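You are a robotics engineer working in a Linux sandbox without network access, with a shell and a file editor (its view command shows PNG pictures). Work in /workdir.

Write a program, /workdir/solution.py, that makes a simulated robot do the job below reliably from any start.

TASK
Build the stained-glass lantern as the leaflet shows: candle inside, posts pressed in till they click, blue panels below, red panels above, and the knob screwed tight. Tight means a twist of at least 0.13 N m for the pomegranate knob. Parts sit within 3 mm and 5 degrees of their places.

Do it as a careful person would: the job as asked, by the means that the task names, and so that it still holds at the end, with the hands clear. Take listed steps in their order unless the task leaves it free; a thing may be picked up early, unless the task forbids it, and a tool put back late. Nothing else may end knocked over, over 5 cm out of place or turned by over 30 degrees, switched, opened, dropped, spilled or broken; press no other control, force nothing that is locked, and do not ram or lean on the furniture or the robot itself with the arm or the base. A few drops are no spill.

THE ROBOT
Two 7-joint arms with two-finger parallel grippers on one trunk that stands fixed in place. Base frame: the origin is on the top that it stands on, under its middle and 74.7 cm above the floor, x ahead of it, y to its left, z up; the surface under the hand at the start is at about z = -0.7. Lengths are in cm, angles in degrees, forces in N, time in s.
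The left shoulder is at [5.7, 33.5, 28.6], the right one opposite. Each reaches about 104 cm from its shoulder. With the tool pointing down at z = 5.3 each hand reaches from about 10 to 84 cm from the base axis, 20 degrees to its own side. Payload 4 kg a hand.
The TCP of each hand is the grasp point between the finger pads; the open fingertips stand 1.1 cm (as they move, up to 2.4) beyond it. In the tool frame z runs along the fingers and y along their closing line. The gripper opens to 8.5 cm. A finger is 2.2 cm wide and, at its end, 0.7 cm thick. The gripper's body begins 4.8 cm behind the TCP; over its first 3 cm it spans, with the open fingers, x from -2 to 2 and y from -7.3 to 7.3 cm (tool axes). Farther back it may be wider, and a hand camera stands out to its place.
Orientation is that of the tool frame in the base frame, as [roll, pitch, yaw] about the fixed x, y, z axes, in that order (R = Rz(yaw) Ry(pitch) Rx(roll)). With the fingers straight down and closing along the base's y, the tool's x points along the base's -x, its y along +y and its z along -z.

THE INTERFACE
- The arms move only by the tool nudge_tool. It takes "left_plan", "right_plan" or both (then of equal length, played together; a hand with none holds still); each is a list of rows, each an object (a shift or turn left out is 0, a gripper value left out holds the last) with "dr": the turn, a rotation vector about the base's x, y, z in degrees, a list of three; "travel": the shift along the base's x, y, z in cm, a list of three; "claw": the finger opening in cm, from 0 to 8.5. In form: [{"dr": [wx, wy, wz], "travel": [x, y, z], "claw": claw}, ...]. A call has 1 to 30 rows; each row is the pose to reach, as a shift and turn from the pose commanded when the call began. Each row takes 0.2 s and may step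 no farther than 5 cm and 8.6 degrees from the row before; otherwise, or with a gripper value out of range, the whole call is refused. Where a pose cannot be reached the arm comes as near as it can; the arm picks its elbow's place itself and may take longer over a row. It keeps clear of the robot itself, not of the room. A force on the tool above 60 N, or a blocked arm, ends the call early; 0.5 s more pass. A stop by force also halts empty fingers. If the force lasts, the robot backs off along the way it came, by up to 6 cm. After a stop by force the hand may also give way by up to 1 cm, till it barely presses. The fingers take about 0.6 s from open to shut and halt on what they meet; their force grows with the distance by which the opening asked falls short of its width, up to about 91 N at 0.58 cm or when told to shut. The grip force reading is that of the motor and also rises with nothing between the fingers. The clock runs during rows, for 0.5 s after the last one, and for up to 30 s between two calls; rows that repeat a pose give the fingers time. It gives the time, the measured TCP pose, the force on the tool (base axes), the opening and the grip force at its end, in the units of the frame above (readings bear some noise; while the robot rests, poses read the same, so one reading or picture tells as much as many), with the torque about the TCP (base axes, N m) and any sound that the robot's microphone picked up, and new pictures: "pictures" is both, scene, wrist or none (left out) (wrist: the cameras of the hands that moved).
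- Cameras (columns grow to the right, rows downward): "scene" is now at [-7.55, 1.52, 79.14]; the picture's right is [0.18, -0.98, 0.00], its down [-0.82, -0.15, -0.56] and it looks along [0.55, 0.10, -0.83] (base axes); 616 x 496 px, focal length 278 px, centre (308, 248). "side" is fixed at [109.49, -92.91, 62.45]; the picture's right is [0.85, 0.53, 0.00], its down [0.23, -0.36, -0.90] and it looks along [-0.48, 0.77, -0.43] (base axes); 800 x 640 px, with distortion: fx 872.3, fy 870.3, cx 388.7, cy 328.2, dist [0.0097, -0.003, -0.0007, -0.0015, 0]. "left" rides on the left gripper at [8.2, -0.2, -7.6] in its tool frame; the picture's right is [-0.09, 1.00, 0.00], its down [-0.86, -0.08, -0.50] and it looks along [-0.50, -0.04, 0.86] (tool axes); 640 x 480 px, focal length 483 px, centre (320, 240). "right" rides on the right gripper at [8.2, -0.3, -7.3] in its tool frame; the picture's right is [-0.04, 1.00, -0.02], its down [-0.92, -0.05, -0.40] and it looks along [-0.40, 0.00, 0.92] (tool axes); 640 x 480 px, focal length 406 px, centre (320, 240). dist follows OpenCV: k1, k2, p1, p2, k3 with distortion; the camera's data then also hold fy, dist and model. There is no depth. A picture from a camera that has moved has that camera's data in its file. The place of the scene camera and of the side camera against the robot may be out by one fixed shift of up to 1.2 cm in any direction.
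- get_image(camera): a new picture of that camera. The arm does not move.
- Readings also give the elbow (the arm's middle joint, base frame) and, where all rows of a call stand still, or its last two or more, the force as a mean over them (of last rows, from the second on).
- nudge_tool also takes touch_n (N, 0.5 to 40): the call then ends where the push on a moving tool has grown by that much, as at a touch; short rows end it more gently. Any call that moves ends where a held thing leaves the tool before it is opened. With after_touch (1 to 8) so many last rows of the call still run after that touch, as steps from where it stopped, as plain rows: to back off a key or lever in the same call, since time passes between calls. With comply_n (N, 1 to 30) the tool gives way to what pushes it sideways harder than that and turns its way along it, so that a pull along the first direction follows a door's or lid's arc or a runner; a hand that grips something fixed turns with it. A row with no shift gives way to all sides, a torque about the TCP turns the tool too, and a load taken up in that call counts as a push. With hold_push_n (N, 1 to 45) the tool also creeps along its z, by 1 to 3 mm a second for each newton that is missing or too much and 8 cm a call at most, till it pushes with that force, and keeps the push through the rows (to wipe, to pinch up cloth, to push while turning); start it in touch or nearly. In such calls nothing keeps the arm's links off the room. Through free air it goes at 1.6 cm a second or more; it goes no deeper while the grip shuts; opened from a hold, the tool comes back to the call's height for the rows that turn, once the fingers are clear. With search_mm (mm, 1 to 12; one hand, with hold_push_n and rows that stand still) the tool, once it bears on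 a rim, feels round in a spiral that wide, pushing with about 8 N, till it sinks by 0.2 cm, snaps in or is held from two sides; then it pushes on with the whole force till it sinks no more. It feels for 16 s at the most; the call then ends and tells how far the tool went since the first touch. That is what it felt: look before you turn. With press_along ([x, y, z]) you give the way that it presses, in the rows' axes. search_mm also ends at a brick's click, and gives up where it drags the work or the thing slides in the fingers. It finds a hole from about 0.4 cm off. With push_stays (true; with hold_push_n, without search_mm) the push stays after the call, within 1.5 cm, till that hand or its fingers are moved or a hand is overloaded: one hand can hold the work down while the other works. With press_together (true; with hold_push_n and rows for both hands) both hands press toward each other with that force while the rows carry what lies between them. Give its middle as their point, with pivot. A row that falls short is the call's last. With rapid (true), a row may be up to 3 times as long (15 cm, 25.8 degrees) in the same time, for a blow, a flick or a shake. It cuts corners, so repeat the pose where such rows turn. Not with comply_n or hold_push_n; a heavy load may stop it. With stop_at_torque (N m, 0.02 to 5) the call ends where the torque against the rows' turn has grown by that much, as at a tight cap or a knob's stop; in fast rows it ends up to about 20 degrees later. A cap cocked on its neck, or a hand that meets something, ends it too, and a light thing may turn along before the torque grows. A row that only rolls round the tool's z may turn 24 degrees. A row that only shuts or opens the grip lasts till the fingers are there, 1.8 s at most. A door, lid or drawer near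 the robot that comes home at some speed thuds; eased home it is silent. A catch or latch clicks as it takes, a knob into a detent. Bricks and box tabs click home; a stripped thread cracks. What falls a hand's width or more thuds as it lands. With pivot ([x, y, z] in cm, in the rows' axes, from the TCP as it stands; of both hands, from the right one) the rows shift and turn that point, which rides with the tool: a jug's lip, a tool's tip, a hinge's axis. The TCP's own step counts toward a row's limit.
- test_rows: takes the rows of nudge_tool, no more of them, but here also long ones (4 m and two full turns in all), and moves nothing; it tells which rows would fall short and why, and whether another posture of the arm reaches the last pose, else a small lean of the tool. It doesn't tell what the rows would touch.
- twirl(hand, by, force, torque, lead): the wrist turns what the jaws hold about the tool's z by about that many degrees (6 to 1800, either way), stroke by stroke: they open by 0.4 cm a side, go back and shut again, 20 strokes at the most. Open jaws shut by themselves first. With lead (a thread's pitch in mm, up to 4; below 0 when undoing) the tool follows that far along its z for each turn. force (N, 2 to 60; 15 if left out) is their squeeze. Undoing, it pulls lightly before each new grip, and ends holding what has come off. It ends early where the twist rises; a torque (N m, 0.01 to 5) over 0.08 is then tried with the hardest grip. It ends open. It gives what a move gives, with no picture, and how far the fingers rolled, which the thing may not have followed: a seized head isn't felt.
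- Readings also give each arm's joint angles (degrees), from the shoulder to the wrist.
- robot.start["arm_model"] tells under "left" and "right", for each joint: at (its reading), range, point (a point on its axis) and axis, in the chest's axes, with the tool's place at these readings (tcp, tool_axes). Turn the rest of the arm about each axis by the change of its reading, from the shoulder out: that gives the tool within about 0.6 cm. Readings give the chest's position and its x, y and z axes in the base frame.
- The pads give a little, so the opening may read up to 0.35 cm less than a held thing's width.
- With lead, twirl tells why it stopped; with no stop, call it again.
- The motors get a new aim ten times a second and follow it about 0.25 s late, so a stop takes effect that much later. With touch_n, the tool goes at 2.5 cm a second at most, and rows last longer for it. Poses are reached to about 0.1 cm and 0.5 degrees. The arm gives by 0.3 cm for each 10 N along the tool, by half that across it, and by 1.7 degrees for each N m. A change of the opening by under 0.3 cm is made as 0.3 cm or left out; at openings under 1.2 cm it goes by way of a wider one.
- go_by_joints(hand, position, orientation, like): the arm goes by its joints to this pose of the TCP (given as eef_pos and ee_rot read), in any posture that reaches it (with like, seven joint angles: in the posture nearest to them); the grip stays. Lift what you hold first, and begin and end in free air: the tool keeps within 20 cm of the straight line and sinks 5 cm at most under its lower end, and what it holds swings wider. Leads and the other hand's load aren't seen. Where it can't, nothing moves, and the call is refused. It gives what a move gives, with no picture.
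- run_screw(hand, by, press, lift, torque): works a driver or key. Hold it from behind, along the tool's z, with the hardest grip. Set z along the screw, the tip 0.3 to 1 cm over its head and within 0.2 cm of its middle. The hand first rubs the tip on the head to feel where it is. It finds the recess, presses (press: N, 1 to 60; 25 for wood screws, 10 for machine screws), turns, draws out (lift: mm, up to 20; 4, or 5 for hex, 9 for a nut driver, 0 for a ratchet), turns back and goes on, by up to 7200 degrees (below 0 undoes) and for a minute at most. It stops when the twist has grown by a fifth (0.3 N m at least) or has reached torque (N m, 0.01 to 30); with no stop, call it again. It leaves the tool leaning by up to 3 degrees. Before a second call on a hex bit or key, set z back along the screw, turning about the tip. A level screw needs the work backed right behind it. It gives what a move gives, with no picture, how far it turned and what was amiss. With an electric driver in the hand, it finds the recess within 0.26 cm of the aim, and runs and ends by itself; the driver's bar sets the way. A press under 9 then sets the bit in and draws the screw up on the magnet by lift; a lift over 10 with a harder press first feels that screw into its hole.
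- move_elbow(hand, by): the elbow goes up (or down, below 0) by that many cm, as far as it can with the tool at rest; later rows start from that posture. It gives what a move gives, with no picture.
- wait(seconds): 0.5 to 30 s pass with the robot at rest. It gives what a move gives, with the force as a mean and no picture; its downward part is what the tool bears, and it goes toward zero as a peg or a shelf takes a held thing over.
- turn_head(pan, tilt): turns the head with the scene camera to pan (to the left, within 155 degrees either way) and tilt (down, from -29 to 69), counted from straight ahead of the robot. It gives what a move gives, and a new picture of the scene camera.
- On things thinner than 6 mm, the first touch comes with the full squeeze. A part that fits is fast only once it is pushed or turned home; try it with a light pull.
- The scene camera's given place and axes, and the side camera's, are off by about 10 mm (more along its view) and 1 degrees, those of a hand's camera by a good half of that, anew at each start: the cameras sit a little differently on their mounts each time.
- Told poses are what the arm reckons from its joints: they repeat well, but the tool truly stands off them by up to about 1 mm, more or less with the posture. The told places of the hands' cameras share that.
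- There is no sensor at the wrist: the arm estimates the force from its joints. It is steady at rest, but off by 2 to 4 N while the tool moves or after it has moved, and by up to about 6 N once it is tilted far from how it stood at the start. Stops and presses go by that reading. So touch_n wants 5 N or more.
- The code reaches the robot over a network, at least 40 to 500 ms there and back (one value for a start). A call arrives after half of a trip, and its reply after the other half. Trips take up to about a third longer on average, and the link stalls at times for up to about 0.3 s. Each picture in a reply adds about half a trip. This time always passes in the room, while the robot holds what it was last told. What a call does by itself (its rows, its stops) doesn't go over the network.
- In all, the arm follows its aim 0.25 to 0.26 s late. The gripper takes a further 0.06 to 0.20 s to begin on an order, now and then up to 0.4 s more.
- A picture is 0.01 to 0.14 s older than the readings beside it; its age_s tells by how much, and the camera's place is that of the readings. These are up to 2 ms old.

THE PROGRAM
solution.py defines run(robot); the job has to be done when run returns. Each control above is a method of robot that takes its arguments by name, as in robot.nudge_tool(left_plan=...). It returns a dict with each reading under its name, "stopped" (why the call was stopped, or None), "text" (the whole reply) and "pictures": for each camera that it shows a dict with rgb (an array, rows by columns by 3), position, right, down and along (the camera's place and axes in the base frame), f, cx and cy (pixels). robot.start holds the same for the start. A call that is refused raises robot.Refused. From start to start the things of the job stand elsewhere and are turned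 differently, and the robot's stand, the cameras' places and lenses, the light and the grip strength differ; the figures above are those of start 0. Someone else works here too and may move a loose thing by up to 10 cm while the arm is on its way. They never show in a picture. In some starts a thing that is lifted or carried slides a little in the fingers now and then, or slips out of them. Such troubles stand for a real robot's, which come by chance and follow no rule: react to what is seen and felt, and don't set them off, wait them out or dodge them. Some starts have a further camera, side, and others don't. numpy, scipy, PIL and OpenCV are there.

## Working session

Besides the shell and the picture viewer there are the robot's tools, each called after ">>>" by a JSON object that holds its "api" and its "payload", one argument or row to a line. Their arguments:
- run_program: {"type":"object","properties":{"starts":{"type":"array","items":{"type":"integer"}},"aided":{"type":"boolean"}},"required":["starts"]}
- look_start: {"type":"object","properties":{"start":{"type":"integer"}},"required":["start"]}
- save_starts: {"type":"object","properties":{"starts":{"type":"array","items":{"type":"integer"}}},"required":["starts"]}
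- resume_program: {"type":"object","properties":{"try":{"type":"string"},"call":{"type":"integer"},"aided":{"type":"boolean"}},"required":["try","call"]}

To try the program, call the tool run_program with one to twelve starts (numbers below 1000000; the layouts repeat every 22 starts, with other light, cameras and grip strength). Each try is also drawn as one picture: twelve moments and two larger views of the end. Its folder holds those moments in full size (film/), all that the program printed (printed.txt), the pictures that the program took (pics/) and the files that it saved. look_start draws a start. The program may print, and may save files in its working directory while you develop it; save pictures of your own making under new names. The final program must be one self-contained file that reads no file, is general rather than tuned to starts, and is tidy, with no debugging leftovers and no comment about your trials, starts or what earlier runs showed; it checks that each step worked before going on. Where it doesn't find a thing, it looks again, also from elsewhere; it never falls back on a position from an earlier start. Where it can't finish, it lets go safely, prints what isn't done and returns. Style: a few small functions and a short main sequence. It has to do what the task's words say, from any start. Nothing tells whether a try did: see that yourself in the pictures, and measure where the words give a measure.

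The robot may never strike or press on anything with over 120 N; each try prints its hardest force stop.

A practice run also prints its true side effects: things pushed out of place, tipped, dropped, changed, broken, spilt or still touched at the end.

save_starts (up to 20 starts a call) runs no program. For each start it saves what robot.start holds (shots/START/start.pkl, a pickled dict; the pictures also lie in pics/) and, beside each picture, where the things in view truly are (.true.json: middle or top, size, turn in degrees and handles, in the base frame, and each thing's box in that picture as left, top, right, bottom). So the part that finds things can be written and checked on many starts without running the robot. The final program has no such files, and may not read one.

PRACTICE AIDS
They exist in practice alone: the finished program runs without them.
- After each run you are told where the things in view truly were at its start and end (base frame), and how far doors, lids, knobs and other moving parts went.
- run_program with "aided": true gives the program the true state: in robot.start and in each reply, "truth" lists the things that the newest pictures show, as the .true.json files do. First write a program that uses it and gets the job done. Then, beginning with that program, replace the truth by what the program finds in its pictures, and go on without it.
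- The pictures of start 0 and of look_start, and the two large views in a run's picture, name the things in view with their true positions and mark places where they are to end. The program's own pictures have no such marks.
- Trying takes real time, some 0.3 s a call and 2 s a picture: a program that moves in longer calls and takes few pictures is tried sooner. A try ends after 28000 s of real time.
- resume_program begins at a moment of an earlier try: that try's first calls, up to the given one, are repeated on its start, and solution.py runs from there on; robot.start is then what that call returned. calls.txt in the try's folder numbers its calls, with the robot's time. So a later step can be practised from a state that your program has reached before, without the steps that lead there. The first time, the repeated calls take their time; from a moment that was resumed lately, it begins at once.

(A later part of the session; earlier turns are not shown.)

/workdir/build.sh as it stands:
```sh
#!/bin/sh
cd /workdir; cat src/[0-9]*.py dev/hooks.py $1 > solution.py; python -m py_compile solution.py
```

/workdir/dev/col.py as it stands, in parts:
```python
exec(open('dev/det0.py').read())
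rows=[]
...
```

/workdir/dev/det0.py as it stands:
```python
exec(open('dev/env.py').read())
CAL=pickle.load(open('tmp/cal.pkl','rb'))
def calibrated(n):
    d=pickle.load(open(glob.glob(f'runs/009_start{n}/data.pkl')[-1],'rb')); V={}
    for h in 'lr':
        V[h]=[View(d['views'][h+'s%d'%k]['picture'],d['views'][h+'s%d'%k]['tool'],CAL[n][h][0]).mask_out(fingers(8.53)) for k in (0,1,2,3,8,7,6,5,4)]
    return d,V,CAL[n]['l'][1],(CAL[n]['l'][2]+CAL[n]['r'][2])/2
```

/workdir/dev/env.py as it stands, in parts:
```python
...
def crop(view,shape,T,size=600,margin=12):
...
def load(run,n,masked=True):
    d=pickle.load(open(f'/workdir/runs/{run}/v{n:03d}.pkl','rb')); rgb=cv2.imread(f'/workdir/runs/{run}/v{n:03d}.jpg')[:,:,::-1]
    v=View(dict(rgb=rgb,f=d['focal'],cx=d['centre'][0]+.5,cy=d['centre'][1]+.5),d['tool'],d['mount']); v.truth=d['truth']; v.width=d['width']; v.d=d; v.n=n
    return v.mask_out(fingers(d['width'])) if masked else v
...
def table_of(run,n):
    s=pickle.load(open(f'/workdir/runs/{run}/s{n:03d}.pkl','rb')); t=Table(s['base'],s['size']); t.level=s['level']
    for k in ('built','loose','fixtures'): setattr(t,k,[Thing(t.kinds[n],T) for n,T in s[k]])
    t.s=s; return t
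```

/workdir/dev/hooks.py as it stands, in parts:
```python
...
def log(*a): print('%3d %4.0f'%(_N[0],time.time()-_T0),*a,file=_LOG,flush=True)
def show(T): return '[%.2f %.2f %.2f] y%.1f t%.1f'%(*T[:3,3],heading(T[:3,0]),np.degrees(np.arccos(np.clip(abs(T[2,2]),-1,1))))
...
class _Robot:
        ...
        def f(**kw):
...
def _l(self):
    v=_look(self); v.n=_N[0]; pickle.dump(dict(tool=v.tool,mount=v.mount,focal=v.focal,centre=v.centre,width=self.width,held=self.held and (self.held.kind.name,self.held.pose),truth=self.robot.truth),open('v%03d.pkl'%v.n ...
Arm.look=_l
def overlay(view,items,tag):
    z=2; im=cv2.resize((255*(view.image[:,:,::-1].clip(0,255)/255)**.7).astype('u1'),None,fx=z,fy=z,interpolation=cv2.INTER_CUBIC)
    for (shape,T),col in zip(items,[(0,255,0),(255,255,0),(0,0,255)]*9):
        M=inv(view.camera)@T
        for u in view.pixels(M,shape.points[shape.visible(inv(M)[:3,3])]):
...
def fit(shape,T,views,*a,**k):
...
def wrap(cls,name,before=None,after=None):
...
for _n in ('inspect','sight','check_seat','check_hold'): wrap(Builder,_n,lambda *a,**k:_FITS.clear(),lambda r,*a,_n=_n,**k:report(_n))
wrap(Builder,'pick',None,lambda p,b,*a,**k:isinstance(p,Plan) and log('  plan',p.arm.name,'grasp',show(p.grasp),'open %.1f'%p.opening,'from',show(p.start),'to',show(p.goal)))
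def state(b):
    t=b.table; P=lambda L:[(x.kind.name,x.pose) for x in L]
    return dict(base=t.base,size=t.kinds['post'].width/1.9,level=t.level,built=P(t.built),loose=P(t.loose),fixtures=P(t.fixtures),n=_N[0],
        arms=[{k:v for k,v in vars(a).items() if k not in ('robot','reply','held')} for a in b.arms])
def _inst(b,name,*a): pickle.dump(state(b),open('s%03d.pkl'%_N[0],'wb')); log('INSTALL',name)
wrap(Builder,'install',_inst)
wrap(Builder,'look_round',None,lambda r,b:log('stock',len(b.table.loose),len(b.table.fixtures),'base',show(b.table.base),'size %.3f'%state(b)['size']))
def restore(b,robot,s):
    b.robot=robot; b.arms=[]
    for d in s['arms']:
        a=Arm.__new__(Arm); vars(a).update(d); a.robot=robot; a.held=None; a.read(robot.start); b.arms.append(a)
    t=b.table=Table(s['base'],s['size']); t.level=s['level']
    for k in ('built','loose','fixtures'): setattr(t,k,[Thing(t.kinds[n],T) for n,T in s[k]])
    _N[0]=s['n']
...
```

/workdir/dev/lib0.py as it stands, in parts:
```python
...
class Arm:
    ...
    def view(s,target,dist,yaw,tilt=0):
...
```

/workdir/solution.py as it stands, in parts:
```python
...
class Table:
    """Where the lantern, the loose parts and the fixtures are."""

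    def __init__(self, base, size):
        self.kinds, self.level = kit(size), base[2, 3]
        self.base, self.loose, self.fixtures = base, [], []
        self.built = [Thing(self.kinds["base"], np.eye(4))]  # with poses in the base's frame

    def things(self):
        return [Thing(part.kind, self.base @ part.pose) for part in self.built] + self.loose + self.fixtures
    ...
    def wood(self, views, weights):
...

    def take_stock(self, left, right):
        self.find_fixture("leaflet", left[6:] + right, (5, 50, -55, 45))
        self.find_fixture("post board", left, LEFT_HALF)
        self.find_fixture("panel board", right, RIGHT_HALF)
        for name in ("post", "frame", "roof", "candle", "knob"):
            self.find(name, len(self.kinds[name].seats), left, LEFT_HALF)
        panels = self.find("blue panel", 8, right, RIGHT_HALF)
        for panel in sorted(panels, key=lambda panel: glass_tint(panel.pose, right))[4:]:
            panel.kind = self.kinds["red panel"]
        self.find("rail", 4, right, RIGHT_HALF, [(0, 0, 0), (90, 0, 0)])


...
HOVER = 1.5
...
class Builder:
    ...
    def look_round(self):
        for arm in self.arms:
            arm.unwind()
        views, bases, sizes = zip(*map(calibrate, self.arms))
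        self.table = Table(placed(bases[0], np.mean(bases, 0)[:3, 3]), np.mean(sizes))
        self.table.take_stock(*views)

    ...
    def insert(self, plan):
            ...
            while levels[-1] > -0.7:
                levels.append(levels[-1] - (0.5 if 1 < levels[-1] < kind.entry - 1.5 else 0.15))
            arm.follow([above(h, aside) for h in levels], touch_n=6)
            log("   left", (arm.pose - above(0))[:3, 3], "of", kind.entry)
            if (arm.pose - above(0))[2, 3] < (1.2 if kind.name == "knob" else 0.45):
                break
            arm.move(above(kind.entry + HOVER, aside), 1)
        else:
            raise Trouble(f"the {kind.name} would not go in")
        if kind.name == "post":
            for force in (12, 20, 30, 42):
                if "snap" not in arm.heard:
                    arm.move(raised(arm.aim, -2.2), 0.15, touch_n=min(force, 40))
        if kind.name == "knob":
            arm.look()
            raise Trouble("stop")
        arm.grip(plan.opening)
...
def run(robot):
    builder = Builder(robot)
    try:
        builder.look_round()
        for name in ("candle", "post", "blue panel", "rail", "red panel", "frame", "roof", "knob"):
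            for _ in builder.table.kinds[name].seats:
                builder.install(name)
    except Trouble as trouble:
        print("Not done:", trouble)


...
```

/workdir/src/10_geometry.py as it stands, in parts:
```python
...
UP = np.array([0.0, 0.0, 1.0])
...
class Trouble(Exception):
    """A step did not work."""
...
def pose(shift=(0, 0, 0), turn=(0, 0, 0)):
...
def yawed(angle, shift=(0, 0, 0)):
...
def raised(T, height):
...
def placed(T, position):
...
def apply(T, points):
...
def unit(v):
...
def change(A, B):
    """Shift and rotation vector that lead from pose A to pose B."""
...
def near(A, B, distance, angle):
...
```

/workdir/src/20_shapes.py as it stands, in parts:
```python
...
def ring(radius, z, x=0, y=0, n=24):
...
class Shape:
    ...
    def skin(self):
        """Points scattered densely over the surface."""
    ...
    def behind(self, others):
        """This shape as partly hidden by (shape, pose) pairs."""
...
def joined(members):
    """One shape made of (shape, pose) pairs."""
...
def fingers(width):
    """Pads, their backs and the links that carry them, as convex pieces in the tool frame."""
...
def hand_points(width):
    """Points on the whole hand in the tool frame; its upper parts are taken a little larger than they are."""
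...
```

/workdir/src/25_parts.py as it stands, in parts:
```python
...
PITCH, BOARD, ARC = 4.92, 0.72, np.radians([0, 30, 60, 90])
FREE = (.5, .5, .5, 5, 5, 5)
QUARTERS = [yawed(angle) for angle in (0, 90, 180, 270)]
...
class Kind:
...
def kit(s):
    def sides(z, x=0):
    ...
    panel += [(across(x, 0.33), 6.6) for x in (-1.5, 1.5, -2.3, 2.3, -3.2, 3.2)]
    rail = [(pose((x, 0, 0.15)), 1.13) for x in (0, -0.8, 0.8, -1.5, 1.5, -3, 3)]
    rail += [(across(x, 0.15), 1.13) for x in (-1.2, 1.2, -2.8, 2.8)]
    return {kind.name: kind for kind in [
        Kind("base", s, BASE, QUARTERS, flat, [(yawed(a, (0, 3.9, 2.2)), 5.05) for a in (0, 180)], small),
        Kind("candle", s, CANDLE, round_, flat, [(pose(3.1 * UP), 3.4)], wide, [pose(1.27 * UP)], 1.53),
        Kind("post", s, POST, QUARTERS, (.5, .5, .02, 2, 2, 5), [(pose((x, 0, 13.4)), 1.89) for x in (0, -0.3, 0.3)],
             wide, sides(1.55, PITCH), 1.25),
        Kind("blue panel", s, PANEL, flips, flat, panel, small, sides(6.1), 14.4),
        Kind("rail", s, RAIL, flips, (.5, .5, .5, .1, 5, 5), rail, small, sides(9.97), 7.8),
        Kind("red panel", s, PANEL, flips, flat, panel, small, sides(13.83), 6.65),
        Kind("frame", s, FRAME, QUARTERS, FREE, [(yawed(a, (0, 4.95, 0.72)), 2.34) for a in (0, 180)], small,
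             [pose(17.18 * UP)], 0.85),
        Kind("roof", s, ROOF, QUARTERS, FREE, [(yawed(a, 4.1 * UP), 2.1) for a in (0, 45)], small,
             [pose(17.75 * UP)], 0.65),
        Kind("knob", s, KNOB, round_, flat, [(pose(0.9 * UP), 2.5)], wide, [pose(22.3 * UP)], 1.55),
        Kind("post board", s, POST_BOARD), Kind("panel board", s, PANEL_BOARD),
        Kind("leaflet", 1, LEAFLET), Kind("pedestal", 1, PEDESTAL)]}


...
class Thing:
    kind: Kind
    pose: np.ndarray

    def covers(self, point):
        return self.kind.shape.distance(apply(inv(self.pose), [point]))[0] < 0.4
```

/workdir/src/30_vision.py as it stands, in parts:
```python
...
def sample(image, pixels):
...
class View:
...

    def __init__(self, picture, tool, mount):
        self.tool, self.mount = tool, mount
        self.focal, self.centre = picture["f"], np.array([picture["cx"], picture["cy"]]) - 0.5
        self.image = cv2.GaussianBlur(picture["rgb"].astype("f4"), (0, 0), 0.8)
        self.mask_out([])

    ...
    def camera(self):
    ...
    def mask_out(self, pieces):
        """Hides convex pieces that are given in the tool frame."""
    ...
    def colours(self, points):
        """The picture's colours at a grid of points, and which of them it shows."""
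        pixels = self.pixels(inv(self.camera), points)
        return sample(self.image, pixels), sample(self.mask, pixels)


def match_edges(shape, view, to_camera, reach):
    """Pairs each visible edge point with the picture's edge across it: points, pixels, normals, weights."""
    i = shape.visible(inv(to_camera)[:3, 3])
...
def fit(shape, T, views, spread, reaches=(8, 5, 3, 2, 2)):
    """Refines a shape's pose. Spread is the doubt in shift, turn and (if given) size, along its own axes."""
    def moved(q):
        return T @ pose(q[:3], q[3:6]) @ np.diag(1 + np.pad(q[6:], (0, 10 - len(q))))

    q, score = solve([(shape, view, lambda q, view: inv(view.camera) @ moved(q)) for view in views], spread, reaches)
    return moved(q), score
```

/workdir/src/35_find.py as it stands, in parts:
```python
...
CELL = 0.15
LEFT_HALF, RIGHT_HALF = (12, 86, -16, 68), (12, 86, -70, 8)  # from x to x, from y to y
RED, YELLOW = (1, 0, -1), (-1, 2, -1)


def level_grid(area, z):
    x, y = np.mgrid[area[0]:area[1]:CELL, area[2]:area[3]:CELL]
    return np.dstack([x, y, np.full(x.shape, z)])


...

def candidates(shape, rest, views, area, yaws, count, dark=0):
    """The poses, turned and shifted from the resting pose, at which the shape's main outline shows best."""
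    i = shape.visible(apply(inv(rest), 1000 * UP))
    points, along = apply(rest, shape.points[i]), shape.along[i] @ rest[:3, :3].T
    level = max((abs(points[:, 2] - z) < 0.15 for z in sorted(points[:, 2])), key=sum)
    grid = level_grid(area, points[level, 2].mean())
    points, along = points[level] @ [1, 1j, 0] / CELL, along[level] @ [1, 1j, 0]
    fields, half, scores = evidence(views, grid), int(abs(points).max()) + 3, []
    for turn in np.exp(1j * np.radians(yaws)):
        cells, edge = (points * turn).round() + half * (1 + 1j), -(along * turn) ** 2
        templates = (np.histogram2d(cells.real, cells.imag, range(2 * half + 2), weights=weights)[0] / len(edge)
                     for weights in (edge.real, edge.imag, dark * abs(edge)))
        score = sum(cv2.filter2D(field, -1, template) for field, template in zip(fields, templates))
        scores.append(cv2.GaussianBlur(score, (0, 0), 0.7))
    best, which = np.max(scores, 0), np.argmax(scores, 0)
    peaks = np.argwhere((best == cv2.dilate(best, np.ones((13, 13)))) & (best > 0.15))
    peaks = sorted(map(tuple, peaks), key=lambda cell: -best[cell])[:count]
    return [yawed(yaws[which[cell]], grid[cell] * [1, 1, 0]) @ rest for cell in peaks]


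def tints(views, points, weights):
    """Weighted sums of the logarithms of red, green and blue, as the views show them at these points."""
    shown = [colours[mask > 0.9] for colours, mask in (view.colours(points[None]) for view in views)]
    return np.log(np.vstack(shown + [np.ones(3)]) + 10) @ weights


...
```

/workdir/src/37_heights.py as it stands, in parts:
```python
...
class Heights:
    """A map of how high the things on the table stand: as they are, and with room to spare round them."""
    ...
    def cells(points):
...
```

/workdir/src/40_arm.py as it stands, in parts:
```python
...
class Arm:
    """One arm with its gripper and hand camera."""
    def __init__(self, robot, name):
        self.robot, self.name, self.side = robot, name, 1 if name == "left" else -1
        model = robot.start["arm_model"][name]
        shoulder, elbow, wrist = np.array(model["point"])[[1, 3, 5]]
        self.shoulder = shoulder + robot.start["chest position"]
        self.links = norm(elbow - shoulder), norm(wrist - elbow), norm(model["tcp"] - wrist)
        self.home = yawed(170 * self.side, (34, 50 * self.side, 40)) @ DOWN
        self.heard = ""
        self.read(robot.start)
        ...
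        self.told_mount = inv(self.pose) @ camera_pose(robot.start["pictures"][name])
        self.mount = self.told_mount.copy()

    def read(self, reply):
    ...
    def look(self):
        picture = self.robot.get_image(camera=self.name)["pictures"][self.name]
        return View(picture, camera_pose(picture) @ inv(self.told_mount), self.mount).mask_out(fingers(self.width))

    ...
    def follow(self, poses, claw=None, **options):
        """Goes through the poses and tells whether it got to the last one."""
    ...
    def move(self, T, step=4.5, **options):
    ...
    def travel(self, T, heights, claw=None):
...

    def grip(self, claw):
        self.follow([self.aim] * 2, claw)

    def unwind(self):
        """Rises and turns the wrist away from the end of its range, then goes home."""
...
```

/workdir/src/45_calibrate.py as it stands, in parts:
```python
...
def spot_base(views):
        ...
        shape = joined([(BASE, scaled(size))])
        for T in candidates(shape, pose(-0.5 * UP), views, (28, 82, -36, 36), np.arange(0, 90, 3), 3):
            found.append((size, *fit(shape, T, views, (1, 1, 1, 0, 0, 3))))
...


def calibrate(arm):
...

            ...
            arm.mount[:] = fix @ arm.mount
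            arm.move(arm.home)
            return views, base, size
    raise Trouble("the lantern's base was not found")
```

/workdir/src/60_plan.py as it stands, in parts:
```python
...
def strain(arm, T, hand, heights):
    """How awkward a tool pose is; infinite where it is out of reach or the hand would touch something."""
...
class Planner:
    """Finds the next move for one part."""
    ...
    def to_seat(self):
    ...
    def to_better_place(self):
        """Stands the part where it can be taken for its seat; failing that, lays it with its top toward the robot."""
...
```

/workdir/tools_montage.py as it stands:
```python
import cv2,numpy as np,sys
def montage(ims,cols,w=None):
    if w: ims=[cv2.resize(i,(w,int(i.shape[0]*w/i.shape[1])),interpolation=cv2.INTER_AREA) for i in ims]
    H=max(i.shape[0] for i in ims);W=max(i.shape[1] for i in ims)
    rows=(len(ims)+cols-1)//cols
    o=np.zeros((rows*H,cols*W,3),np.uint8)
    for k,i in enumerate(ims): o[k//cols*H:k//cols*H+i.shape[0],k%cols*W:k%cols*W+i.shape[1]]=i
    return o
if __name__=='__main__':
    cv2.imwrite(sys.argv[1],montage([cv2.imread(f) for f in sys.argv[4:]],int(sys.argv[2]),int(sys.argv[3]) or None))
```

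```bash
cd /workdir && python - <<'EOF'
s=open('src/30_vision.py').read()
s=s.replace('''    def __init__(self, picture, tool, mount):
        self.tool, self.mount = tool, mount
''','''    def __init__(self, picture, tool, mount, wood):
        self.tool, self.mount, self.wood = tool, mount, wood
''')
s=s.replace('''    """Refines a shape's pose. Spread is the doubt in shift, turn and (if given) size, along its own axes."""
    def moved(q):
        return T @ pose(q[:3], q[3:6]) @ np.diag(1 + np.pad(q[6:], (0, 10 - len(q))))
''','''    """Refines a shape's pose and tells how well it fits. Spread is the doubt along and about its own axes."""
    def moved(q):
        return T @ pose(q[:3], q[3:])
''')
s=s.replace('''        return sample(self.image, pixels), sample(self.mask, pixels)
''','''        return sample(self.image, pixels), sample(self.mask, pixels)

    def shows(self, points):
        return self.colours(points[None])[1].mean() > 0.6
''')
open('src/30_vision.py','w').write(s)
s=open('src/35_find.py').read()
s=s[:s.index('def tints')]+'''def tints(views, points):
    """The logarithms of red, green and blue that the views show at these points, less those of the base's wood."""
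    shown = [np.log(colours[mask > 0.9] + 10) - view.wood for view in views for colours, mask in [view.colours(points[None])]]
    return np.vstack(shown + [np.zeros(3)])


def redness(panel, views):
    """Above zero for a red panel and below for a blue one, from the two views that see most of its face."""
    glass = apply(panel, list(product(np.linspace(-3.3, 3.3, 24), [0], np.linspace(-1.5, 2.2, 12))))
    views = sorted((view for view in views if view.shows(glass)),
                   key=lambda view: abs(unit((view.camera - panel)[:3, 3]) @ panel[:3, 1]))
    red, green, blue = tints(views[-2:], glass).T
    return np.percentile(red - green, 75) + np.percentile(red - blue, 15) - 0.07


'''
s=s.replace('''LEFT_HALF, RIGHT_HALF = (12, 86, -16, 68), (12, 86, -70, 8)  # from x to x, from y to y
RED, YELLOW = (1, 0, -1), (-1, 2, -1)
''','').replace('''def level_grid(area, z):
    x, y = np.mgrid[area[0]:area[1]:CELL, area[2]:area[3]:CELL]
''','''def level_grid(views, z):
    """Points in a level plane under the cameras."""
    eyes = np.array([view.camera[:3, 3] for view in views])
    (x0, y0, _), (x1, y1, _) = eyes.min(0) - 0.45 * eyes[0, 2], eyes.max(0) + 0.45 * eyes[0, 2]
    x, y = np.mgrid[x0:x1:CELL, y0:y1:CELL]
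''').replace("def candidates(shape, rest, views, area, yaws","def candidates(shape, rest, views, yaws").replace("level_grid(area, points","level_grid(views, points")
open('src/35_find.py','w').write(s)
s=open('src/40_arm.py').read()
s=s.replace("self.mount = self.told_mount.copy()","self.mount, self.wood = self.told_mount.copy(), np.zeros(3)  # all views share these, so they change in place")
s=s.replace("inv(self.told_mount), self.mount).mask_out","inv(self.told_mount), self.mount, self.wood).mask_out")
open('src/40_arm.py','w').write(s)
s=open('src/45_calibrate.py').read()
s=s.replace("views, (28, 82, -36, 36), np","views, np").replace('''            arm.move(arm.home)
''','''            arm.wood += np.median(tints(views, apply(base, size * ring(3.3, 2.8, n=60))), 0)
            arm.move(arm.home)
''')
open('src/45_calibrate.py','w').write(s)
s=open('dev/env.py').read()
s=s.replace("d['tool'],d['mount'])","d['tool'],d['mount'],d.get('wood',np.zeros(3)))").replace("t=Table(s['base'],s['size'])","t=Table(s['base'],s['size'],[])").replace("Thing(t.kinds[n],T) for n,T in","Thing(t.kinds[n],*T) for n,*T in")
open('dev/env.py','w').write(s)
s=open('dev/det0.py').read()
s=s.replace("CAL[n][h][0])","CAL[n][h][0],np.zeros(3))").replace("    return d,V","""        w=np.median(tints(V[h],apply(CAL[n][h][1],ring(3.3,2.8,n=60))),0)
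        for v in V[h]: v.wood=w
    return d,V""")
open('dev/det0.py','w').write(s)
s=open('dev/hooks.py').read()
s=s.replace("mount=v.mount,","mount=v.mount,wood=v.wood,").replace("Table(s['base'],s['size'])","Table(s['base'],s['size'],[])").replace("t.kinds['post'].width/1.9","t.size").replace("(x.kind.name,x.pose) for","(x.kind.name,x.pose,x.redness) for").replace("Thing(t.kinds[n],T) for n,T in","Thing(t.kinds[n],*T) for n,*T in")
a=s.index("wrap(Builder,'pick'"); b=s.index('def state')
s=s[:a]+'''def _plan(b,part,p):
    log('  plan',p.start.arm.name,part.kind.name,'SEAT' if p.seated else 'HANDOVER' if p.meeting else 'RELAY','grasp',show(p.start.grasp.pose),'open %.1f'%p.start.grasp.opening,'from',show(p.start.pose),'to',show(p.goal.pose))
wrap(Builder,'pick',_plan)
def _upd(r,t,views,*a,**k):
    log('  update',[v.n for v in views],'missing',{n:t.missing(k) for n,k in t.kinds.items() if t.missing(k)>0},'base',show(t.base),[(x.kind.name,show(x.pose)) for x in t.loose if x not in t._old] if t._old else '')
wrap(Table,'update',lambda t,*a,**k:setattr(t,'_old',list(t.loose)),_upd)
_lower=Arm.lower
def _low(a,T,h,*x,**k):
    r=_lower(a,T,h,*x,**k); log('   left',(a.pose-T)[:3,3],'of %.1f'%h); return r
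Arm.lower=_low
def print(*a,file=None,**k):
    import builtins; builtins.print(*a,file=file,**k)
    if file is None: log('PRINT',*a)
'''+s[b:]
s=s.replace("wrap(Builder,'install',_inst)","wrap(Builder,'advance',_inst)").replace("log('INSTALL',name)","log('ADVANCE',name.name)")
s=s.replace("open('v%03d.pkl'%v.n,'wb')); return v","""open('v%03d.pkl'%v.n,'wb'))
    if self.held and self.robot.truth:
        k=self.held.kind; P=v.tool@self.held.pose; V=np.vstack(k.shape.pieces); c=apply(P,(V.max(0)+V.min(0))/2)
        x=min(self.robot.truth,key=lambda x:norm(x['centre']-c))
        if norm(x['centre']-c)<3: log('     true in hand',(x['centre']-c)@P[:3,:3],'tilt',x['tilt'])
    return v""")
open('dev/hooks.py','w').write(s)
s=open('src/25_parts.py').read()
s=s.replace('''    kind: Kind
    pose: np.ndarray
''','''    kind: Kind
    pose: np.ndarray
    redness: float = 0.0

    @property
    def points(self):
        return apply(self.pose, self.kind.shape.points)
''')
open('src/25_parts.py','w').write(s)
s=open('src/40_arm.py').read()
s=s.replace('''    def grip(self''','''    def lower(self, T, height):
        """Lowers the tool onto T from this height, slowly at both ends, till it touches; gives the height left."""
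        levels = [height]
        while levels[-1] > -0.7:
            levels.append(levels[-1] - (0.5 if 1 < levels[-1] < height - 2 else 0.18))
        self.follow([raised(T, level) for level in levels], touch_n=6)
        return (self.pose - T)[2, 3]

    def grip(self''')
open('src/40_arm.py','w').write(s)
EOF
cat > src/50_table.py <<'EOF'
# ---------------------------------------------------------------- what is on the table

NUDGES = [(0, 0, 0), (0.3, 0, 0), (-0.3, 0, 0), (0, 0.3, 0), (0, -0.3, 0)]
LEFT_PARTS, RIGHT_PARTS = ("post", "frame", "roof", "candle", "knob"), ("blue panel", "red panel", "rail")


class Table:
    """Where the lantern, the loose parts and the fixtures are."""

    def __init__(self, base, size, arms):
        self.kinds, self.size, self.level, self.base, self.loose = kit(size), size, base[2, 3], base, []
        self.built = [Thing(self.kinds["base"], np.eye(4))]  # with poses in the base's frame
        self.fixtures = [Thing(self.kinds["pedestal"], pose((*arm.shoulder[:2], self.level))) for arm in arms]

    def things(self):
        return [Thing(part.kind, self.base @ part.pose) for part in self.built] + self.loose + self.fixtures

    def heights(self, without=None):
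        return Heights([thing for thing in self.things() if thing is not without], self.level)

    def free_seats(self, kind):
        return [self.base @ T for T in kind.seats if not any(near(T, part.pose, 0.5, 360) for part in self.built)]

    def missing(self, kind):
        return len(self.free_seats(kind)) - sum(part.kind is kind for part in self.loose)

    def taken(self, kind, T):
        return any(thing.covers(apply(T, kind.middle)) for thing in self.things())

    def resting(self, kind, turn=(0, 0, 0), height=0.0):
        T = pose(turn=turn)
        return raised(T, self.level + height * self.size - apply(T, kind.shape.points)[:, 2].min())

    def free_places(self, part, turn=(0, 0, 0), yaws=(0, 90), step=4):
        """Poses for a part on flat and empty ground, those with the most room round them first."""
        heights, rest, places = self.heights(part), self.resting(part.kind, turn), []
        others = cKDTree(np.vstack([thing.points for thing in self.things() if "board" not in thing.kind.name]))
        for x, y, yaw in product(range(26, 59, step), range(-40, 41, step), yaws):
            T = yawed(yaw, (x, y, 0)) @ rest
            points = apply(T, part.kind.shape.skin[::5])
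            ground = heights.close[heights.cells(points)].min()
            if heights.roomy[heights.cells(points)].max() < min(ground + 0.1, self.level + 1):
                room = min(others.query(points[::20])[0].min(), 8) - 0.05 * np.hypot(x - 44, y)
                places.append((raised(T, ground - self.level), room))
        return [T for T, room in sorted(places, key=last, reverse=True)]

    def refit(self, part, views, offsets=NUDGES, reaches=(8, 6, 4, 3, 2, 2)):
        """A part's pose as the views show it between its neighbours, and how well it fits."""
        others = [(thing.kind.shape, inv(part.pose) @ thing.pose) for thing in self.things()
                  if thing is not part and near(thing.pose, part.pose, 25 if thing in self.fixtures else 9, 360)]
        shape, doubt = part.kind.shape.behind(others), part.kind.doubt if abs(part.pose[2, 2]) > 0.999 else FREE
        return max((fit(shape, pose(d) @ part.pose, views, doubt, reaches) for d in offsets), key=last)

    def refit_lantern(self, views, poses=()):
        """Tells whether the views show the lantern, where it stood or else at one of these poses."""
        shape = joined([(part.kind.shape, part.pose) for part in self.built])
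        poses = poses or [pose(d) @ self.base for d in NUDGES]
        T, score = max((fit(shape, T, views, (.5, .5, 0, 0, 0, 2)) for T in poses), key=last)
        if score > 0.42:
            self.base = max(T @ QUARTERS, key=lambda T: T[:3, 0] @ self.base[:3, 0])
        return score > 0.42

    def find_fixture(self, name, views):
        kind = self.kinds[name]
        poses = candidates(kind.shape, self.resting(kind), views, np.arange(-45, 45, 1.5), 14)
        fits = [fit(kind.shape, T, views, (1, 2, 0, 0, 0, 1), (30, 20, 12, 8, 5, 3, 2)) for T in poses]
        self.fixtures += [Thing(kind, T) for T, score in sorted(fits, key=last)[-1:] if score > 0.3]

    def find(self, kind, views, rests):
        """Adds those missing parts of this kind that the views show in one of the resting poses."""
        fits, count, dark = [], self.missing(kind), kind.name in ("post", "knob")
        for rest in rests:
            radius = norm(apply(rest, kind.shape.points)[:, :2], axis=1).max()
            alike = sum(np.allclose(rest[2], (rest @ turn)[2]) for turn in kind.turns)
            for T in candidates(kind.shape, rest, views, np.arange(0, 360 / alike, 17 / radius),
                                50 if kind.name == "rail" else 4 * count + 6, dark):
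                if not self.taken(kind, T):
                    T, score = self.refit(Thing(kind, T), views, NUDGES[:1], (5, 4, 3, 2, 2))
                    yellow = np.median(tints(views, apply(T, 0.5 * kind.shape.points)) @ (-1, 2, -1))
                    fits.append((T, score - max(0, yellow) * (kind.name == "rail")))
        for T, score in sorted(fits, key=last, reverse=True):
            if self.missing(kind) > 0 and score > 0.42 and not self.taken(kind, T):
                self.loose.append(Thing(kind, T, redness(T, views)))

    def sort_panels(self):
        blue, red = self.kinds["blue panel"], self.kinds["red panel"]
        panels = sorted((part for part in self.loose if part.kind in (blue, red)), key=lambda part: part.redness)
        blues = max(sum(part.redness < 0 for part in panels), len(panels) - len(self.free_seats(red)))
        for i, part in enumerate(panels):
            part.kind = blue if i < min(blues, len(self.free_seats(blue))) else red

    def update(self, views, names=LEFT_PARTS + RIGHT_PARTS):
        """Forgets the parts that are no longer where they were, and looks for the missing ones."""
        for part in [part for part in self.loose if sum(view.shows(part.points) for view in views) > 2]:
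            part.pose, score = self.refit(part, views, NUDGES[:1])
            if score < 0.35:
                self.loose.remove(part)
        for kind in map(self.kinds.get, names):
            if self.missing(kind) > 0:
                turns = [(0, 0, 0), (90, 0, 0)] if kind.name == "rail" else [(0, 0, 0)]
                heights = (BOARD,) if kind.name == "post" else (0, BOARD)
                self.find(kind, views, [self.resting(kind, *way) for way in product(turns, heights)])
        self.sort_panels()


EOF
cat > src/70_job.py <<'EOF'
# ---------------------------------------------------------------- the job

STEPS = ("candle", "post", "blue panel", "rail", "red panel", "frame", "roof", "knob")
SEARCH = [(0, 0), (0, 0), (0.13, 0), (-0.13, 0), (0, 0.13), (0, -0.13), (0.27, 0), (-0.27, 0)]


class Builder:
    def __init__(self, robot):
        self.robot, self.arms = robot, [Arm(robot, "left"), Arm(robot, "right")]

    def look_round(self):
        for arm in self.arms:
            arm.unwind()
        (left, right), bases, sizes = zip(*map(calibrate, self.arms))
        self.table = table = Table(placed(bases[0], np.mean(bases, 0)[:3, 3]), np.mean(sizes), self.arms)
        for name, views in (("leaflet", left[6:] + right), ("post board", left), ("panel board", right)):
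            table.find_fixture(name, views)
        table.update(left, LEFT_PARTS)
        table.update(right, RIGHT_PARTS)

    def nearest_first(self, T):
        return sorted(self.arms, key=lambda arm: norm(T[:3, 3] - arm.shoulder))

    def go(self, arm, T, claw=None):
        """Sends the other arm home and this one to T."""
        heights = self.table.heights()
        for other in self.arms:
            if other is not arm and not other.held and not near(other.aim, other.home, 1, 5):
                other.travel(other.home, heights)
        arm.travel(T, heights, claw)

    def next_move(self, parts):
        """One of the parts and a plan that seats it or else brings it nearer to that."""
        planners = []
        for part in parts:
            planners.append(Planner(self.nearest_first(part.pose), self.table, part))
            if plan := planners[-1].to_seat():
                return part, plan
        for planner in planners:
            if plan := planner.to_better_place():
                return planner.part, plan
        raise Trouble("no part can be taken")

    def inspect(self, part, hold):
        """Looks at a part from close by, from two sides."""
        arm, views, heights = hold.arm, [], self.table.heights()
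        for side in (1, -1):
            poses = [hold.tool @ pose((0, side * y, -back)) for y, back in product((7, 4.5, 2, 0), (8, 12, 16))]
            self.go(arm, min(poses, key=lambda T: strain(arm, T @ pose(UP), hand_points(8.5), heights) == np.inf), 8.5)
            views.append(arm.look())
        T, score = self.table.refit(part, views)
        if score < 0.3:
            raise Trouble(f"the {part.kind.name} is not where it was")
        part.pose = T

    def grasp(self, hold, kind):
        """Closes in from BACK and grips."""
        arm, grasp = hold.arm, hold.grasp
        if not arm.move(hold.tool, 0.5, touch_n=7) and not near(arm.pose, hold.tool, 0.25, 2):
            raise Trouble(f"the hand met something on its way to the {kind.name}")
        arm.grip(0)
        if abs(arm.width - grasp.width) > 0.3:
            raise Trouble(f"the hand missed the {kind.name}")
        # The pads centre and square the part; along and across them it stays as it was.
        (shift, turn), closing = change(grasp.pose, inv(hold.pose) @ arm.pose), grasp.pose[:3, 1]
        T = placed(pose(turn=closing * (turn @ closing)) @ grasp.pose, grasp.pose[:3, 3] + shift - closing * (shift @ closing))
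        arm.held = Thing(kind, inv(T))

    def pick(self, part, plan):
        arm = plan.start.arm
        self.go(arm, plan.start.tool @ BACK, plan.start.grasp.opening)
        self.grasp(plan.start, part.kind)
        self.table.loose.remove(part)
        arm.move(raised(arm.aim, 2.5), 0.9)

    def release(self, hold):
        hold.arm.grip(hold.grasp.opening)
        hold.arm.held = None
        hold.arm.move(hold.arm.aim @ BACK, 1.5)

    def hand_over(self, giver, taker):
        self.go(giver.arm, giver.tool)
        self.go(taker.arm, taker.tool @ BACK @ BACK @ BACK, taker.grasp.opening)
        taker.arm.move(taker.tool @ BACK, 2)
        self.grasp(taker, giver.arm.held.kind)
        self.release(giver)
        giver.arm.move(giver.arm.aim @ BACK @ BACK)

    def set_down(self, part, hold):
        self.go(hold.arm, raised(hold.tool, HOVER))
        hold.arm.lower(hold.tool, HOVER)
        self.release(hold)
        self.table.loose.insert(0, Thing(part.kind, hold.pose, part.redness))

    def sight(self, arm, T):
        """Sees, from two places near T, how the part sits in the hand and where the lantern stands."""
        held, views = arm.held, []
        for aside in ((0.7, 0.8, 1.5), (0, 0, 0)):
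            arm.move(pose(aside) @ T)
            views.append(arm.look())
        still, shape = copy(views[-1]), joined([(held.kind.shape, held.pose)])
        still.image = np.mean([view.image for view in views], 0)
        fits = [fit(shape, raised(still.tool, -d), [still], (.02, .003, .02, .05, .1, .05)) for d in (0, .25, .5, .75, -.25)]
        if "panel" not in held.kind.name:
            held.pose = inv(still.tool) @ max(fits, key=last)[0] @ held.pose
        hidden = fingers(arm.width) + [apply(held.pose, piece) for piece in held.kind.shape.pieces]
        if not self.table.refit_lantern([view.mask_out(hidden) for view in views]):
            log("the lantern is not where it was")

    def insert(self, hold):
        """Lowers the part into its seat, trying again a little to the side where it stops short."""
        arm, kind, seat = hold.arm, hold.arm.held.kind, inv(self.table.base) @ hold.pose

        def tool(aside=(0, 0)):
            return self.table.base @ seat @ pose((*aside, 0)) @ inv(arm.held.pose)

        self.go(arm, raised(tool(), kind.entry + 2 * HOVER))
        arm.heard = ""
        for aside in SEARCH:
            self.sight(arm, raised(tool(), kind.entry + HOVER))
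            arm.move(raised(tool(aside), kind.entry + 0.7))
            if arm.lower(tool(aside), kind.entry + 0.7) < min(1.2, kind.entry - 0.35):
                return seat
            arm.move(raised(tool(aside), kind.entry + HOVER), 1)
        raise Trouble(f"the {kind.name} would not go in")

    def press_post(self, arm):
        for force in (14, 22, 32, 40):
            if "snap" not in arm.heard:
                arm.move(raised(arm.aim, -2.2), 0.15, touch_n=force)
        if "snap" not in arm.heard:
            raise Trouble("the post did not click")

    def check_seat(self, arm, kind, seat):
        part, views = Thing(kind, self.table.base @ seat), [arm.look()]
        self.table.refit(part, views)
        self.table.built.append(Thing(kind, seat))

    def advance(self, kind):
        """Makes one move toward seating a part of this kind."""
        part, plan = self.next_move([part for part in self.table.loose if part.kind is kind])
        self.inspect(part, plan.start)
        part, plan = self.next_move([part])
        self.pick(part, plan)
        if plan.meeting:
            self.hand_over(*plan.meeting)
        if not plan.seated:
            return self.set_down(part, plan.goal)
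        seat, arm = self.insert(plan.goal), plan.goal.arm
        if kind.name == "post":
            self.press_post(arm)
        if kind.name == "knob":
            arm.look()
            raise Trouble("stop")
        self.release(plan.goal)
        self.check_seat(arm, kind, seat)


def run(robot):
    builder = Builder(robot)
    try:
        builder.look_round()
        resumed(builder)
    except Trouble as trouble:
        print("Not done:", trouble)


def resumed(builder):
    for kind in map(builder.table.kinds.get, STEPS):
        while builder.table.free_seats(kind):
            builder.advance(kind)


EOF
cat > dev/det5.py <<'EOF'
exec(open('dev/det0.py').read())
for n in list(CAL)[int(sys.argv[1])::2]:
    d,V,B,s=calibrated(n); t=time.time(); tb=Table(B,s,[]); left,right=V['l'],V['r']
    for name, views in (("leaflet", left[6:] + right), ("post board", left), ("panel board", right)): tb.find_fixture(name, views)
    tb.update(left,LEFT_PARTS); tb.update(right,RIGHT_PARTS); t=time.time()-t
    bad=[]
    for x in d['truth'][1:]:
        e,p=min(((norm(x['centre'][:2]-p.pose[:2,3]),p) for p in tb.loose),key=lambda a:a[0])
        tilt=np.degrees(np.arccos(abs(p.pose[2,2])))
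        if e>.3 or not all(w in x['name'] for w in p.kind.name.split()) or abs(tilt-x['tilt'])>3 or abs(p.points[:,2].min()-x['foot_top_z'][0])>.25: bad.append((x['name'],x['tilt'],p.kind.name,round(e,2),round(tilt),round(p.points[:,2].min()-x['foot_top_z'][0],2)))
    print(n,len(tb.loose),[f.pose[:2,3].round(1).tolist() for f in tb.fixtures],'%.0fs'%t,bad or '')
    pickle.dump((B,s,[(t.kind.name,t.pose) for t in tb.loose],[(t.kind.name,t.pose) for t in tb.fixtures]),open(f'tmp/stock{n}.pkl','wb'))
EOF
export OMP_NUM_THREADS=1 OPENBLAS_NUM_THREADS=1; python dev/det5.py 0 & python dev/det5.py 1; wait
```

```text
24 20 [[18.1, -1.9], [48.0, 30.1], [51.8, -24.6]] 39s [('blue lattice panel', 0, 'blue panel', np.float64(3.69), 0, np.float64(0.06)), ('cross rail', 8, 'rail', np.float64(0.25), 87, np.float64(0.11))]
28 20 [[26.5, -20.2], [53.6, 19.1], [57.0, -36.9]] 38s [('cross rail', 0, 'rail', np.float64(7.76), 0, np.float64(0.8))]
35 20 [[24.1, 7.0], [56.1, 31.6], [61.4, -27.0]] 38s [('lantern candle', 0, 'post', np.float64(5.49), 0, np.float64(0.03))]
38 20 [[18.2, -1.9], [52.5, -19.5], [52.6, -19.5]] 39s 
41 19 [[23.5, -4.8], [56.6, 11.6], [52.7, -44.3]] 34s [('blue lattice panel', 0, 'blue panel', np.float64(7.18), 0, np.float64(0.09)), ('cross rail', 0, 'blue panel', np.float64(2.18), 0, np.float64(-0.63)), ('lantern roof', 0, 'roof', np.float64(0.06), 0, np.float64(0.27))]
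23 20 [[30.3, -20.0], [54.4, 13.9], [52.1, -42.7]] 37s [('cross rail', 90, 'rail', np.float64(0.07), 84, np.float64(-0.08))]
27 20 [[20.7, -3.7], [49.9, 23.5], [50.5, -35.9]] 38s [('blue lattice panel', 0, 'blue panel', np.float64(4.26), 0, np.float64(0.01)), ('cross rail', 0, 'rail', np.float64(0.11), 1, np.float64(-0.28))]
32 20 [[23.1, 3.9], [54.5, 28.4], [59.8, -26.0]] 39s [('lantern roof', 6, 'roof', np.float64(0.52), 7, np.float64(0.27))]
36 20 [[24.2, 7.4], [54.5, 30.2], [60.8, -27.9]] 38s 
39 20 [[70.1, -36.6], [46.4, 28.8], [55.6, -27.6]] 37s [('red lattice panel', 0, 'red panel', np.float64(0.15), 0, np.float64(-0.73)), ('cross rail', 90, 'rail', np.float64(0.1), 86, np.float64(-0.0))]
43 20 [[21.8, -4.2], [57.9, 17.6], [52.6, -39.2]] 34s 
```

```bash
cd /workdir && python - <<'EOF'
s=open('src/50_table.py').read()
s=s.replace('''    def find_fixture(self, name, views):
        kind = self.kinds[name]
        poses = candidates(kind.shape, self.resting(kind), views, np.arange(-45, 45, 1.5), 14)
        fits = [fit(kind.shape, T, views, (1, 2, 0, 0, 0, 1), (30, 20, 12, 8, 5, 3, 2)) for T in poses]
''','''    def find_fixture(self, name, views, side):
        """Adds a fixture that stands to this side of the base."""
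        kind = self.kinds[name]
        poses = candidates(kind.shape, self.resting(kind), views, np.arange(-45, 45, 1.5), 99)
        poses = [T for T in poses if (T - self.base)[:2, 3] @ side > 12][:14]
        fits = [fit(kind.shape, T, views, (1, 2, 0, 0, 0, 1), (30, 20, 12, 8, 5, 3, 2)) for T in poses]
''')
open('src/50_table.py','w').write(s)
s=open('src/70_job.py').read()
s=s.replace('''        for name, views in (("leaflet", left[6:] + right), ("post board", left), ("panel board", right)):
            table.find_fixture(name, views)
        table.update(left, LEFT_PARTS)
        table.update(right, RIGHT_PARTS)
''','''        self.table.take_stock(left, right)
''').replace("self.table = table = Table","self.table = Table")
open('src/70_job.py','w').write(s)
s=open('src/50_table.py').read().rstrip()+'''

    def take_stock(self, left, right):
        self.find_fixture("leaflet", left[6:] + right, (-1, 0))
        self.find_fixture("post board", left, (0, 1))
        self.find_fixture("panel board", right, (0, -1))
        self.update(left, LEFT_PARTS)
        self.update(right, RIGHT_PARTS)


'''
open('src/50_table.py','w').write(s)
s=open('dev/det5.py').read()
a=s.index('    for name, views'); b=s.index('; t=time.time()-t')
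s=s[:a]+'    tb.take_stock(left,right)'+s[b:]
s=s.replace("round(e,2)","'%.2f'%e").replace("round(p.points[:,2].min()-x['foot_top_z'][0],2)","'%.2f'%(p.points[:,2].min()-x['foot_top_z'][0])")
open('dev/det5.py','w').write(s)
EOF
cat > dev/det6.py <<'EOF'
exec(open('dev/det0.py').read())
_rf=Table.refit; L=[]
def rf(self,part,*a,**k):
    r=_rf(self,part,*a,**k); L.append((part.kind.name,part.pose,*r)); return r
Table.refit=rf
ims=[]
for a in sys.argv[1:]:
    n,name=a.split(':'); n=int(n); L.clear()
    d,V,B,s=calibrated(n); tb=Table(B,s,[]); tb.take_stock(V['l'],V['r']); vs=V['r' if name in ('panel','rail') else 'l']
    tr=[x for x in d['truth'] if name in x['name']]; print(n,name)
    for p in tb.loose:
        if name in p.kind.name:
            e=min(norm(x['centre'][:2]-p.pose[:2,3]) for x in tr); sc=[l[3] for l in L if l[2] is p.pose]
            if e>.3: print('  false',show(p.pose),sc)
    for x in tr:
        c=[l for l in L if name in l[0] and norm(l[1][:2,3]-x['centre'][:2])<1.5]; k=[k for nn,k in tb.kinds.items() if name in nn][0]
        T=yawed(x['yaw'],x['centre']) if name in ('panel','rail') else yawed(x['yaw'],[*x['centre'][:2],x['foot_top_z'][0]]); F,sc=fit(k.shape,T,vs,k.doubt,(3,2,2))
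        ok=any(norm(p.pose[:2,3]-x['centre'][:2])<.3 for p in tb.loose)
        print('  ',ok,x['centre'],'%.2f'%sc,sorted({('%.2f'%l[3],'%.1f'%norm(l[1][:2,3]-x['centre'][:2])) for l in c})[::-1][:3])
        if not ok:
            v=min(vs,key=lambda v:norm(v.camera[:2,3]-T[:2,3])); ims.append(crop(v,k.shape,F,450,40))
cv2.imwrite('tmp/a%s.jpg'%sys.argv[1][:2],np.hstack(ims))
EOF
export OMP_NUM_THREADS=1 OPENBLAS_NUM_THREADS=1; python dev/det6.py 24:panel 27:panel > tmp/o1 & python dev/det6.py 28:rail 35:candle 41:rail; wait; cat tmp/o1; python tools_montage.py tmp/a.jpg 1 0 tmp/a24.jpg tmp/a28.jpg
```

```text
28 rail
  false [24.53 -0.09 0.48] yaw 1.9 tilt 0.2 [np.float64(0.9411248202691183)]
   False [38.9, -32.9, -0.2] 0.60 [('0.60', '0.2'), ('0.58', '0.2'), ('0.56', '0.2')]
   True [46.9, -31.2, 0.5] 0.72 [('0.72', '0.1'), ('0.67', '0.1')]
   True [43.3, -53.4, -0.2] 0.72 [('0.72', '0.5'), ('0.72', '0.1'), ('0.68', '0.5')]
   True [42.7, -39.7, 0.5] 0.78 [('0.78', '0.2'), ('0.71', '0.2')]
35 candle
  false [29.42 5.37 -0.93] yaw 19.9 tilt 0.0 [np.float64(0.513031217894113)]
   False [47.8, 26.6, 2.2] 0.55 [('0.55', '0.1'), ('0.38', '0.1')]
41 rail
   True [40.1, -33.7, 0.4] 0.77 [('0.77', '0.1'), ('0.72', '0.1')]
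   False [41.0, -57.6, 0.4] 0.86 [('0.82', '0.1'), ('0.67', '0.7'), ('0.46', '1.3')]
   True [25.6, -48.8, -0.4] 0.76 [('0.76', '0.5'), ('0.76', '0.1'), ('0.71', '0.5')]
   True [38.1, -42.6, 0.4] 0.75 [('0.76', '0.0'), ('0.69', '0.0')]
24 panel
  false [20.82 8.39 3.40] yaw 93.2 tilt 0.0 [np.float64(0.6232785616397046)]
   False [57.1, -32.3, 4.0] 0.56 [('0.58', '0.1'), ('0.55', '0.1'), ('0.47', '0.1')]
   True [56.9, -18.4, 4.0] 0.62 [('0.63', '0.3'), ('0.49', '0.3')]
   True [65.6, -29.7, 4.0] 0.61 [('0.61', '0.2'), ('0.54', '0.2')]
   True [61.9, -18.0, 4.0] 0.64 [('0.64', '0.2'), ('0.49', '0.2')]
   True [46.7, -18.1, 4.0] 0.60 [('0.61', '0.2'), ('0.47', '0.3')]
   True [50.9, -18.3, 4.0] 0.62 [('0.63', '0.3'), ('0.47', '0.2')]
   True [54.5, -29.9, 4.0] 0.63 [('0.64', '0.2'), ('0.48', '0.1')]
   True [46.2, -29.2, 4.0] 0.66 [('0.66', '0.2'), ('0.54', '0.2')]
27 panel
  false [45.35 17.41 4.21] yaw 72.9 tilt 0.0 [np.float64(0.5466009701319435)]
   True [49.2, -27.5, 4.2] 0.57 [('0.57', '0.3'), ('0.54', '0.3')]
   True [63.5, -42.1, 4.2] 0.56 [('0.57', '0.2'), ('0.48', '0.3')]
   False [46.8, -43.0, 4.2] 0.49 [('0.51', '0.0'), ('0.50', '0.2')]
   True [57.9, -42.4, 4.2] 0.53 [('0.53', '0.2'), ('0.43', '0.5')]
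   True [50.5, -41.5, 4.2] 0.51 [('0.51', '0.3'), ('0.44', '0.4')]
   True [61.2, -27.3, 4.2] 0.58 [('0.57', '0.3'), ('0.48', '0.5')]
   True [43.7, -27.9, 4.2] 0.57 [('0.58', '0.2'), ('0.46', '0.1')]
   True [55.7, -29.9, 4.2] 0.54 [('0.53', '0.4'), ('0.46', '0.3')]
```

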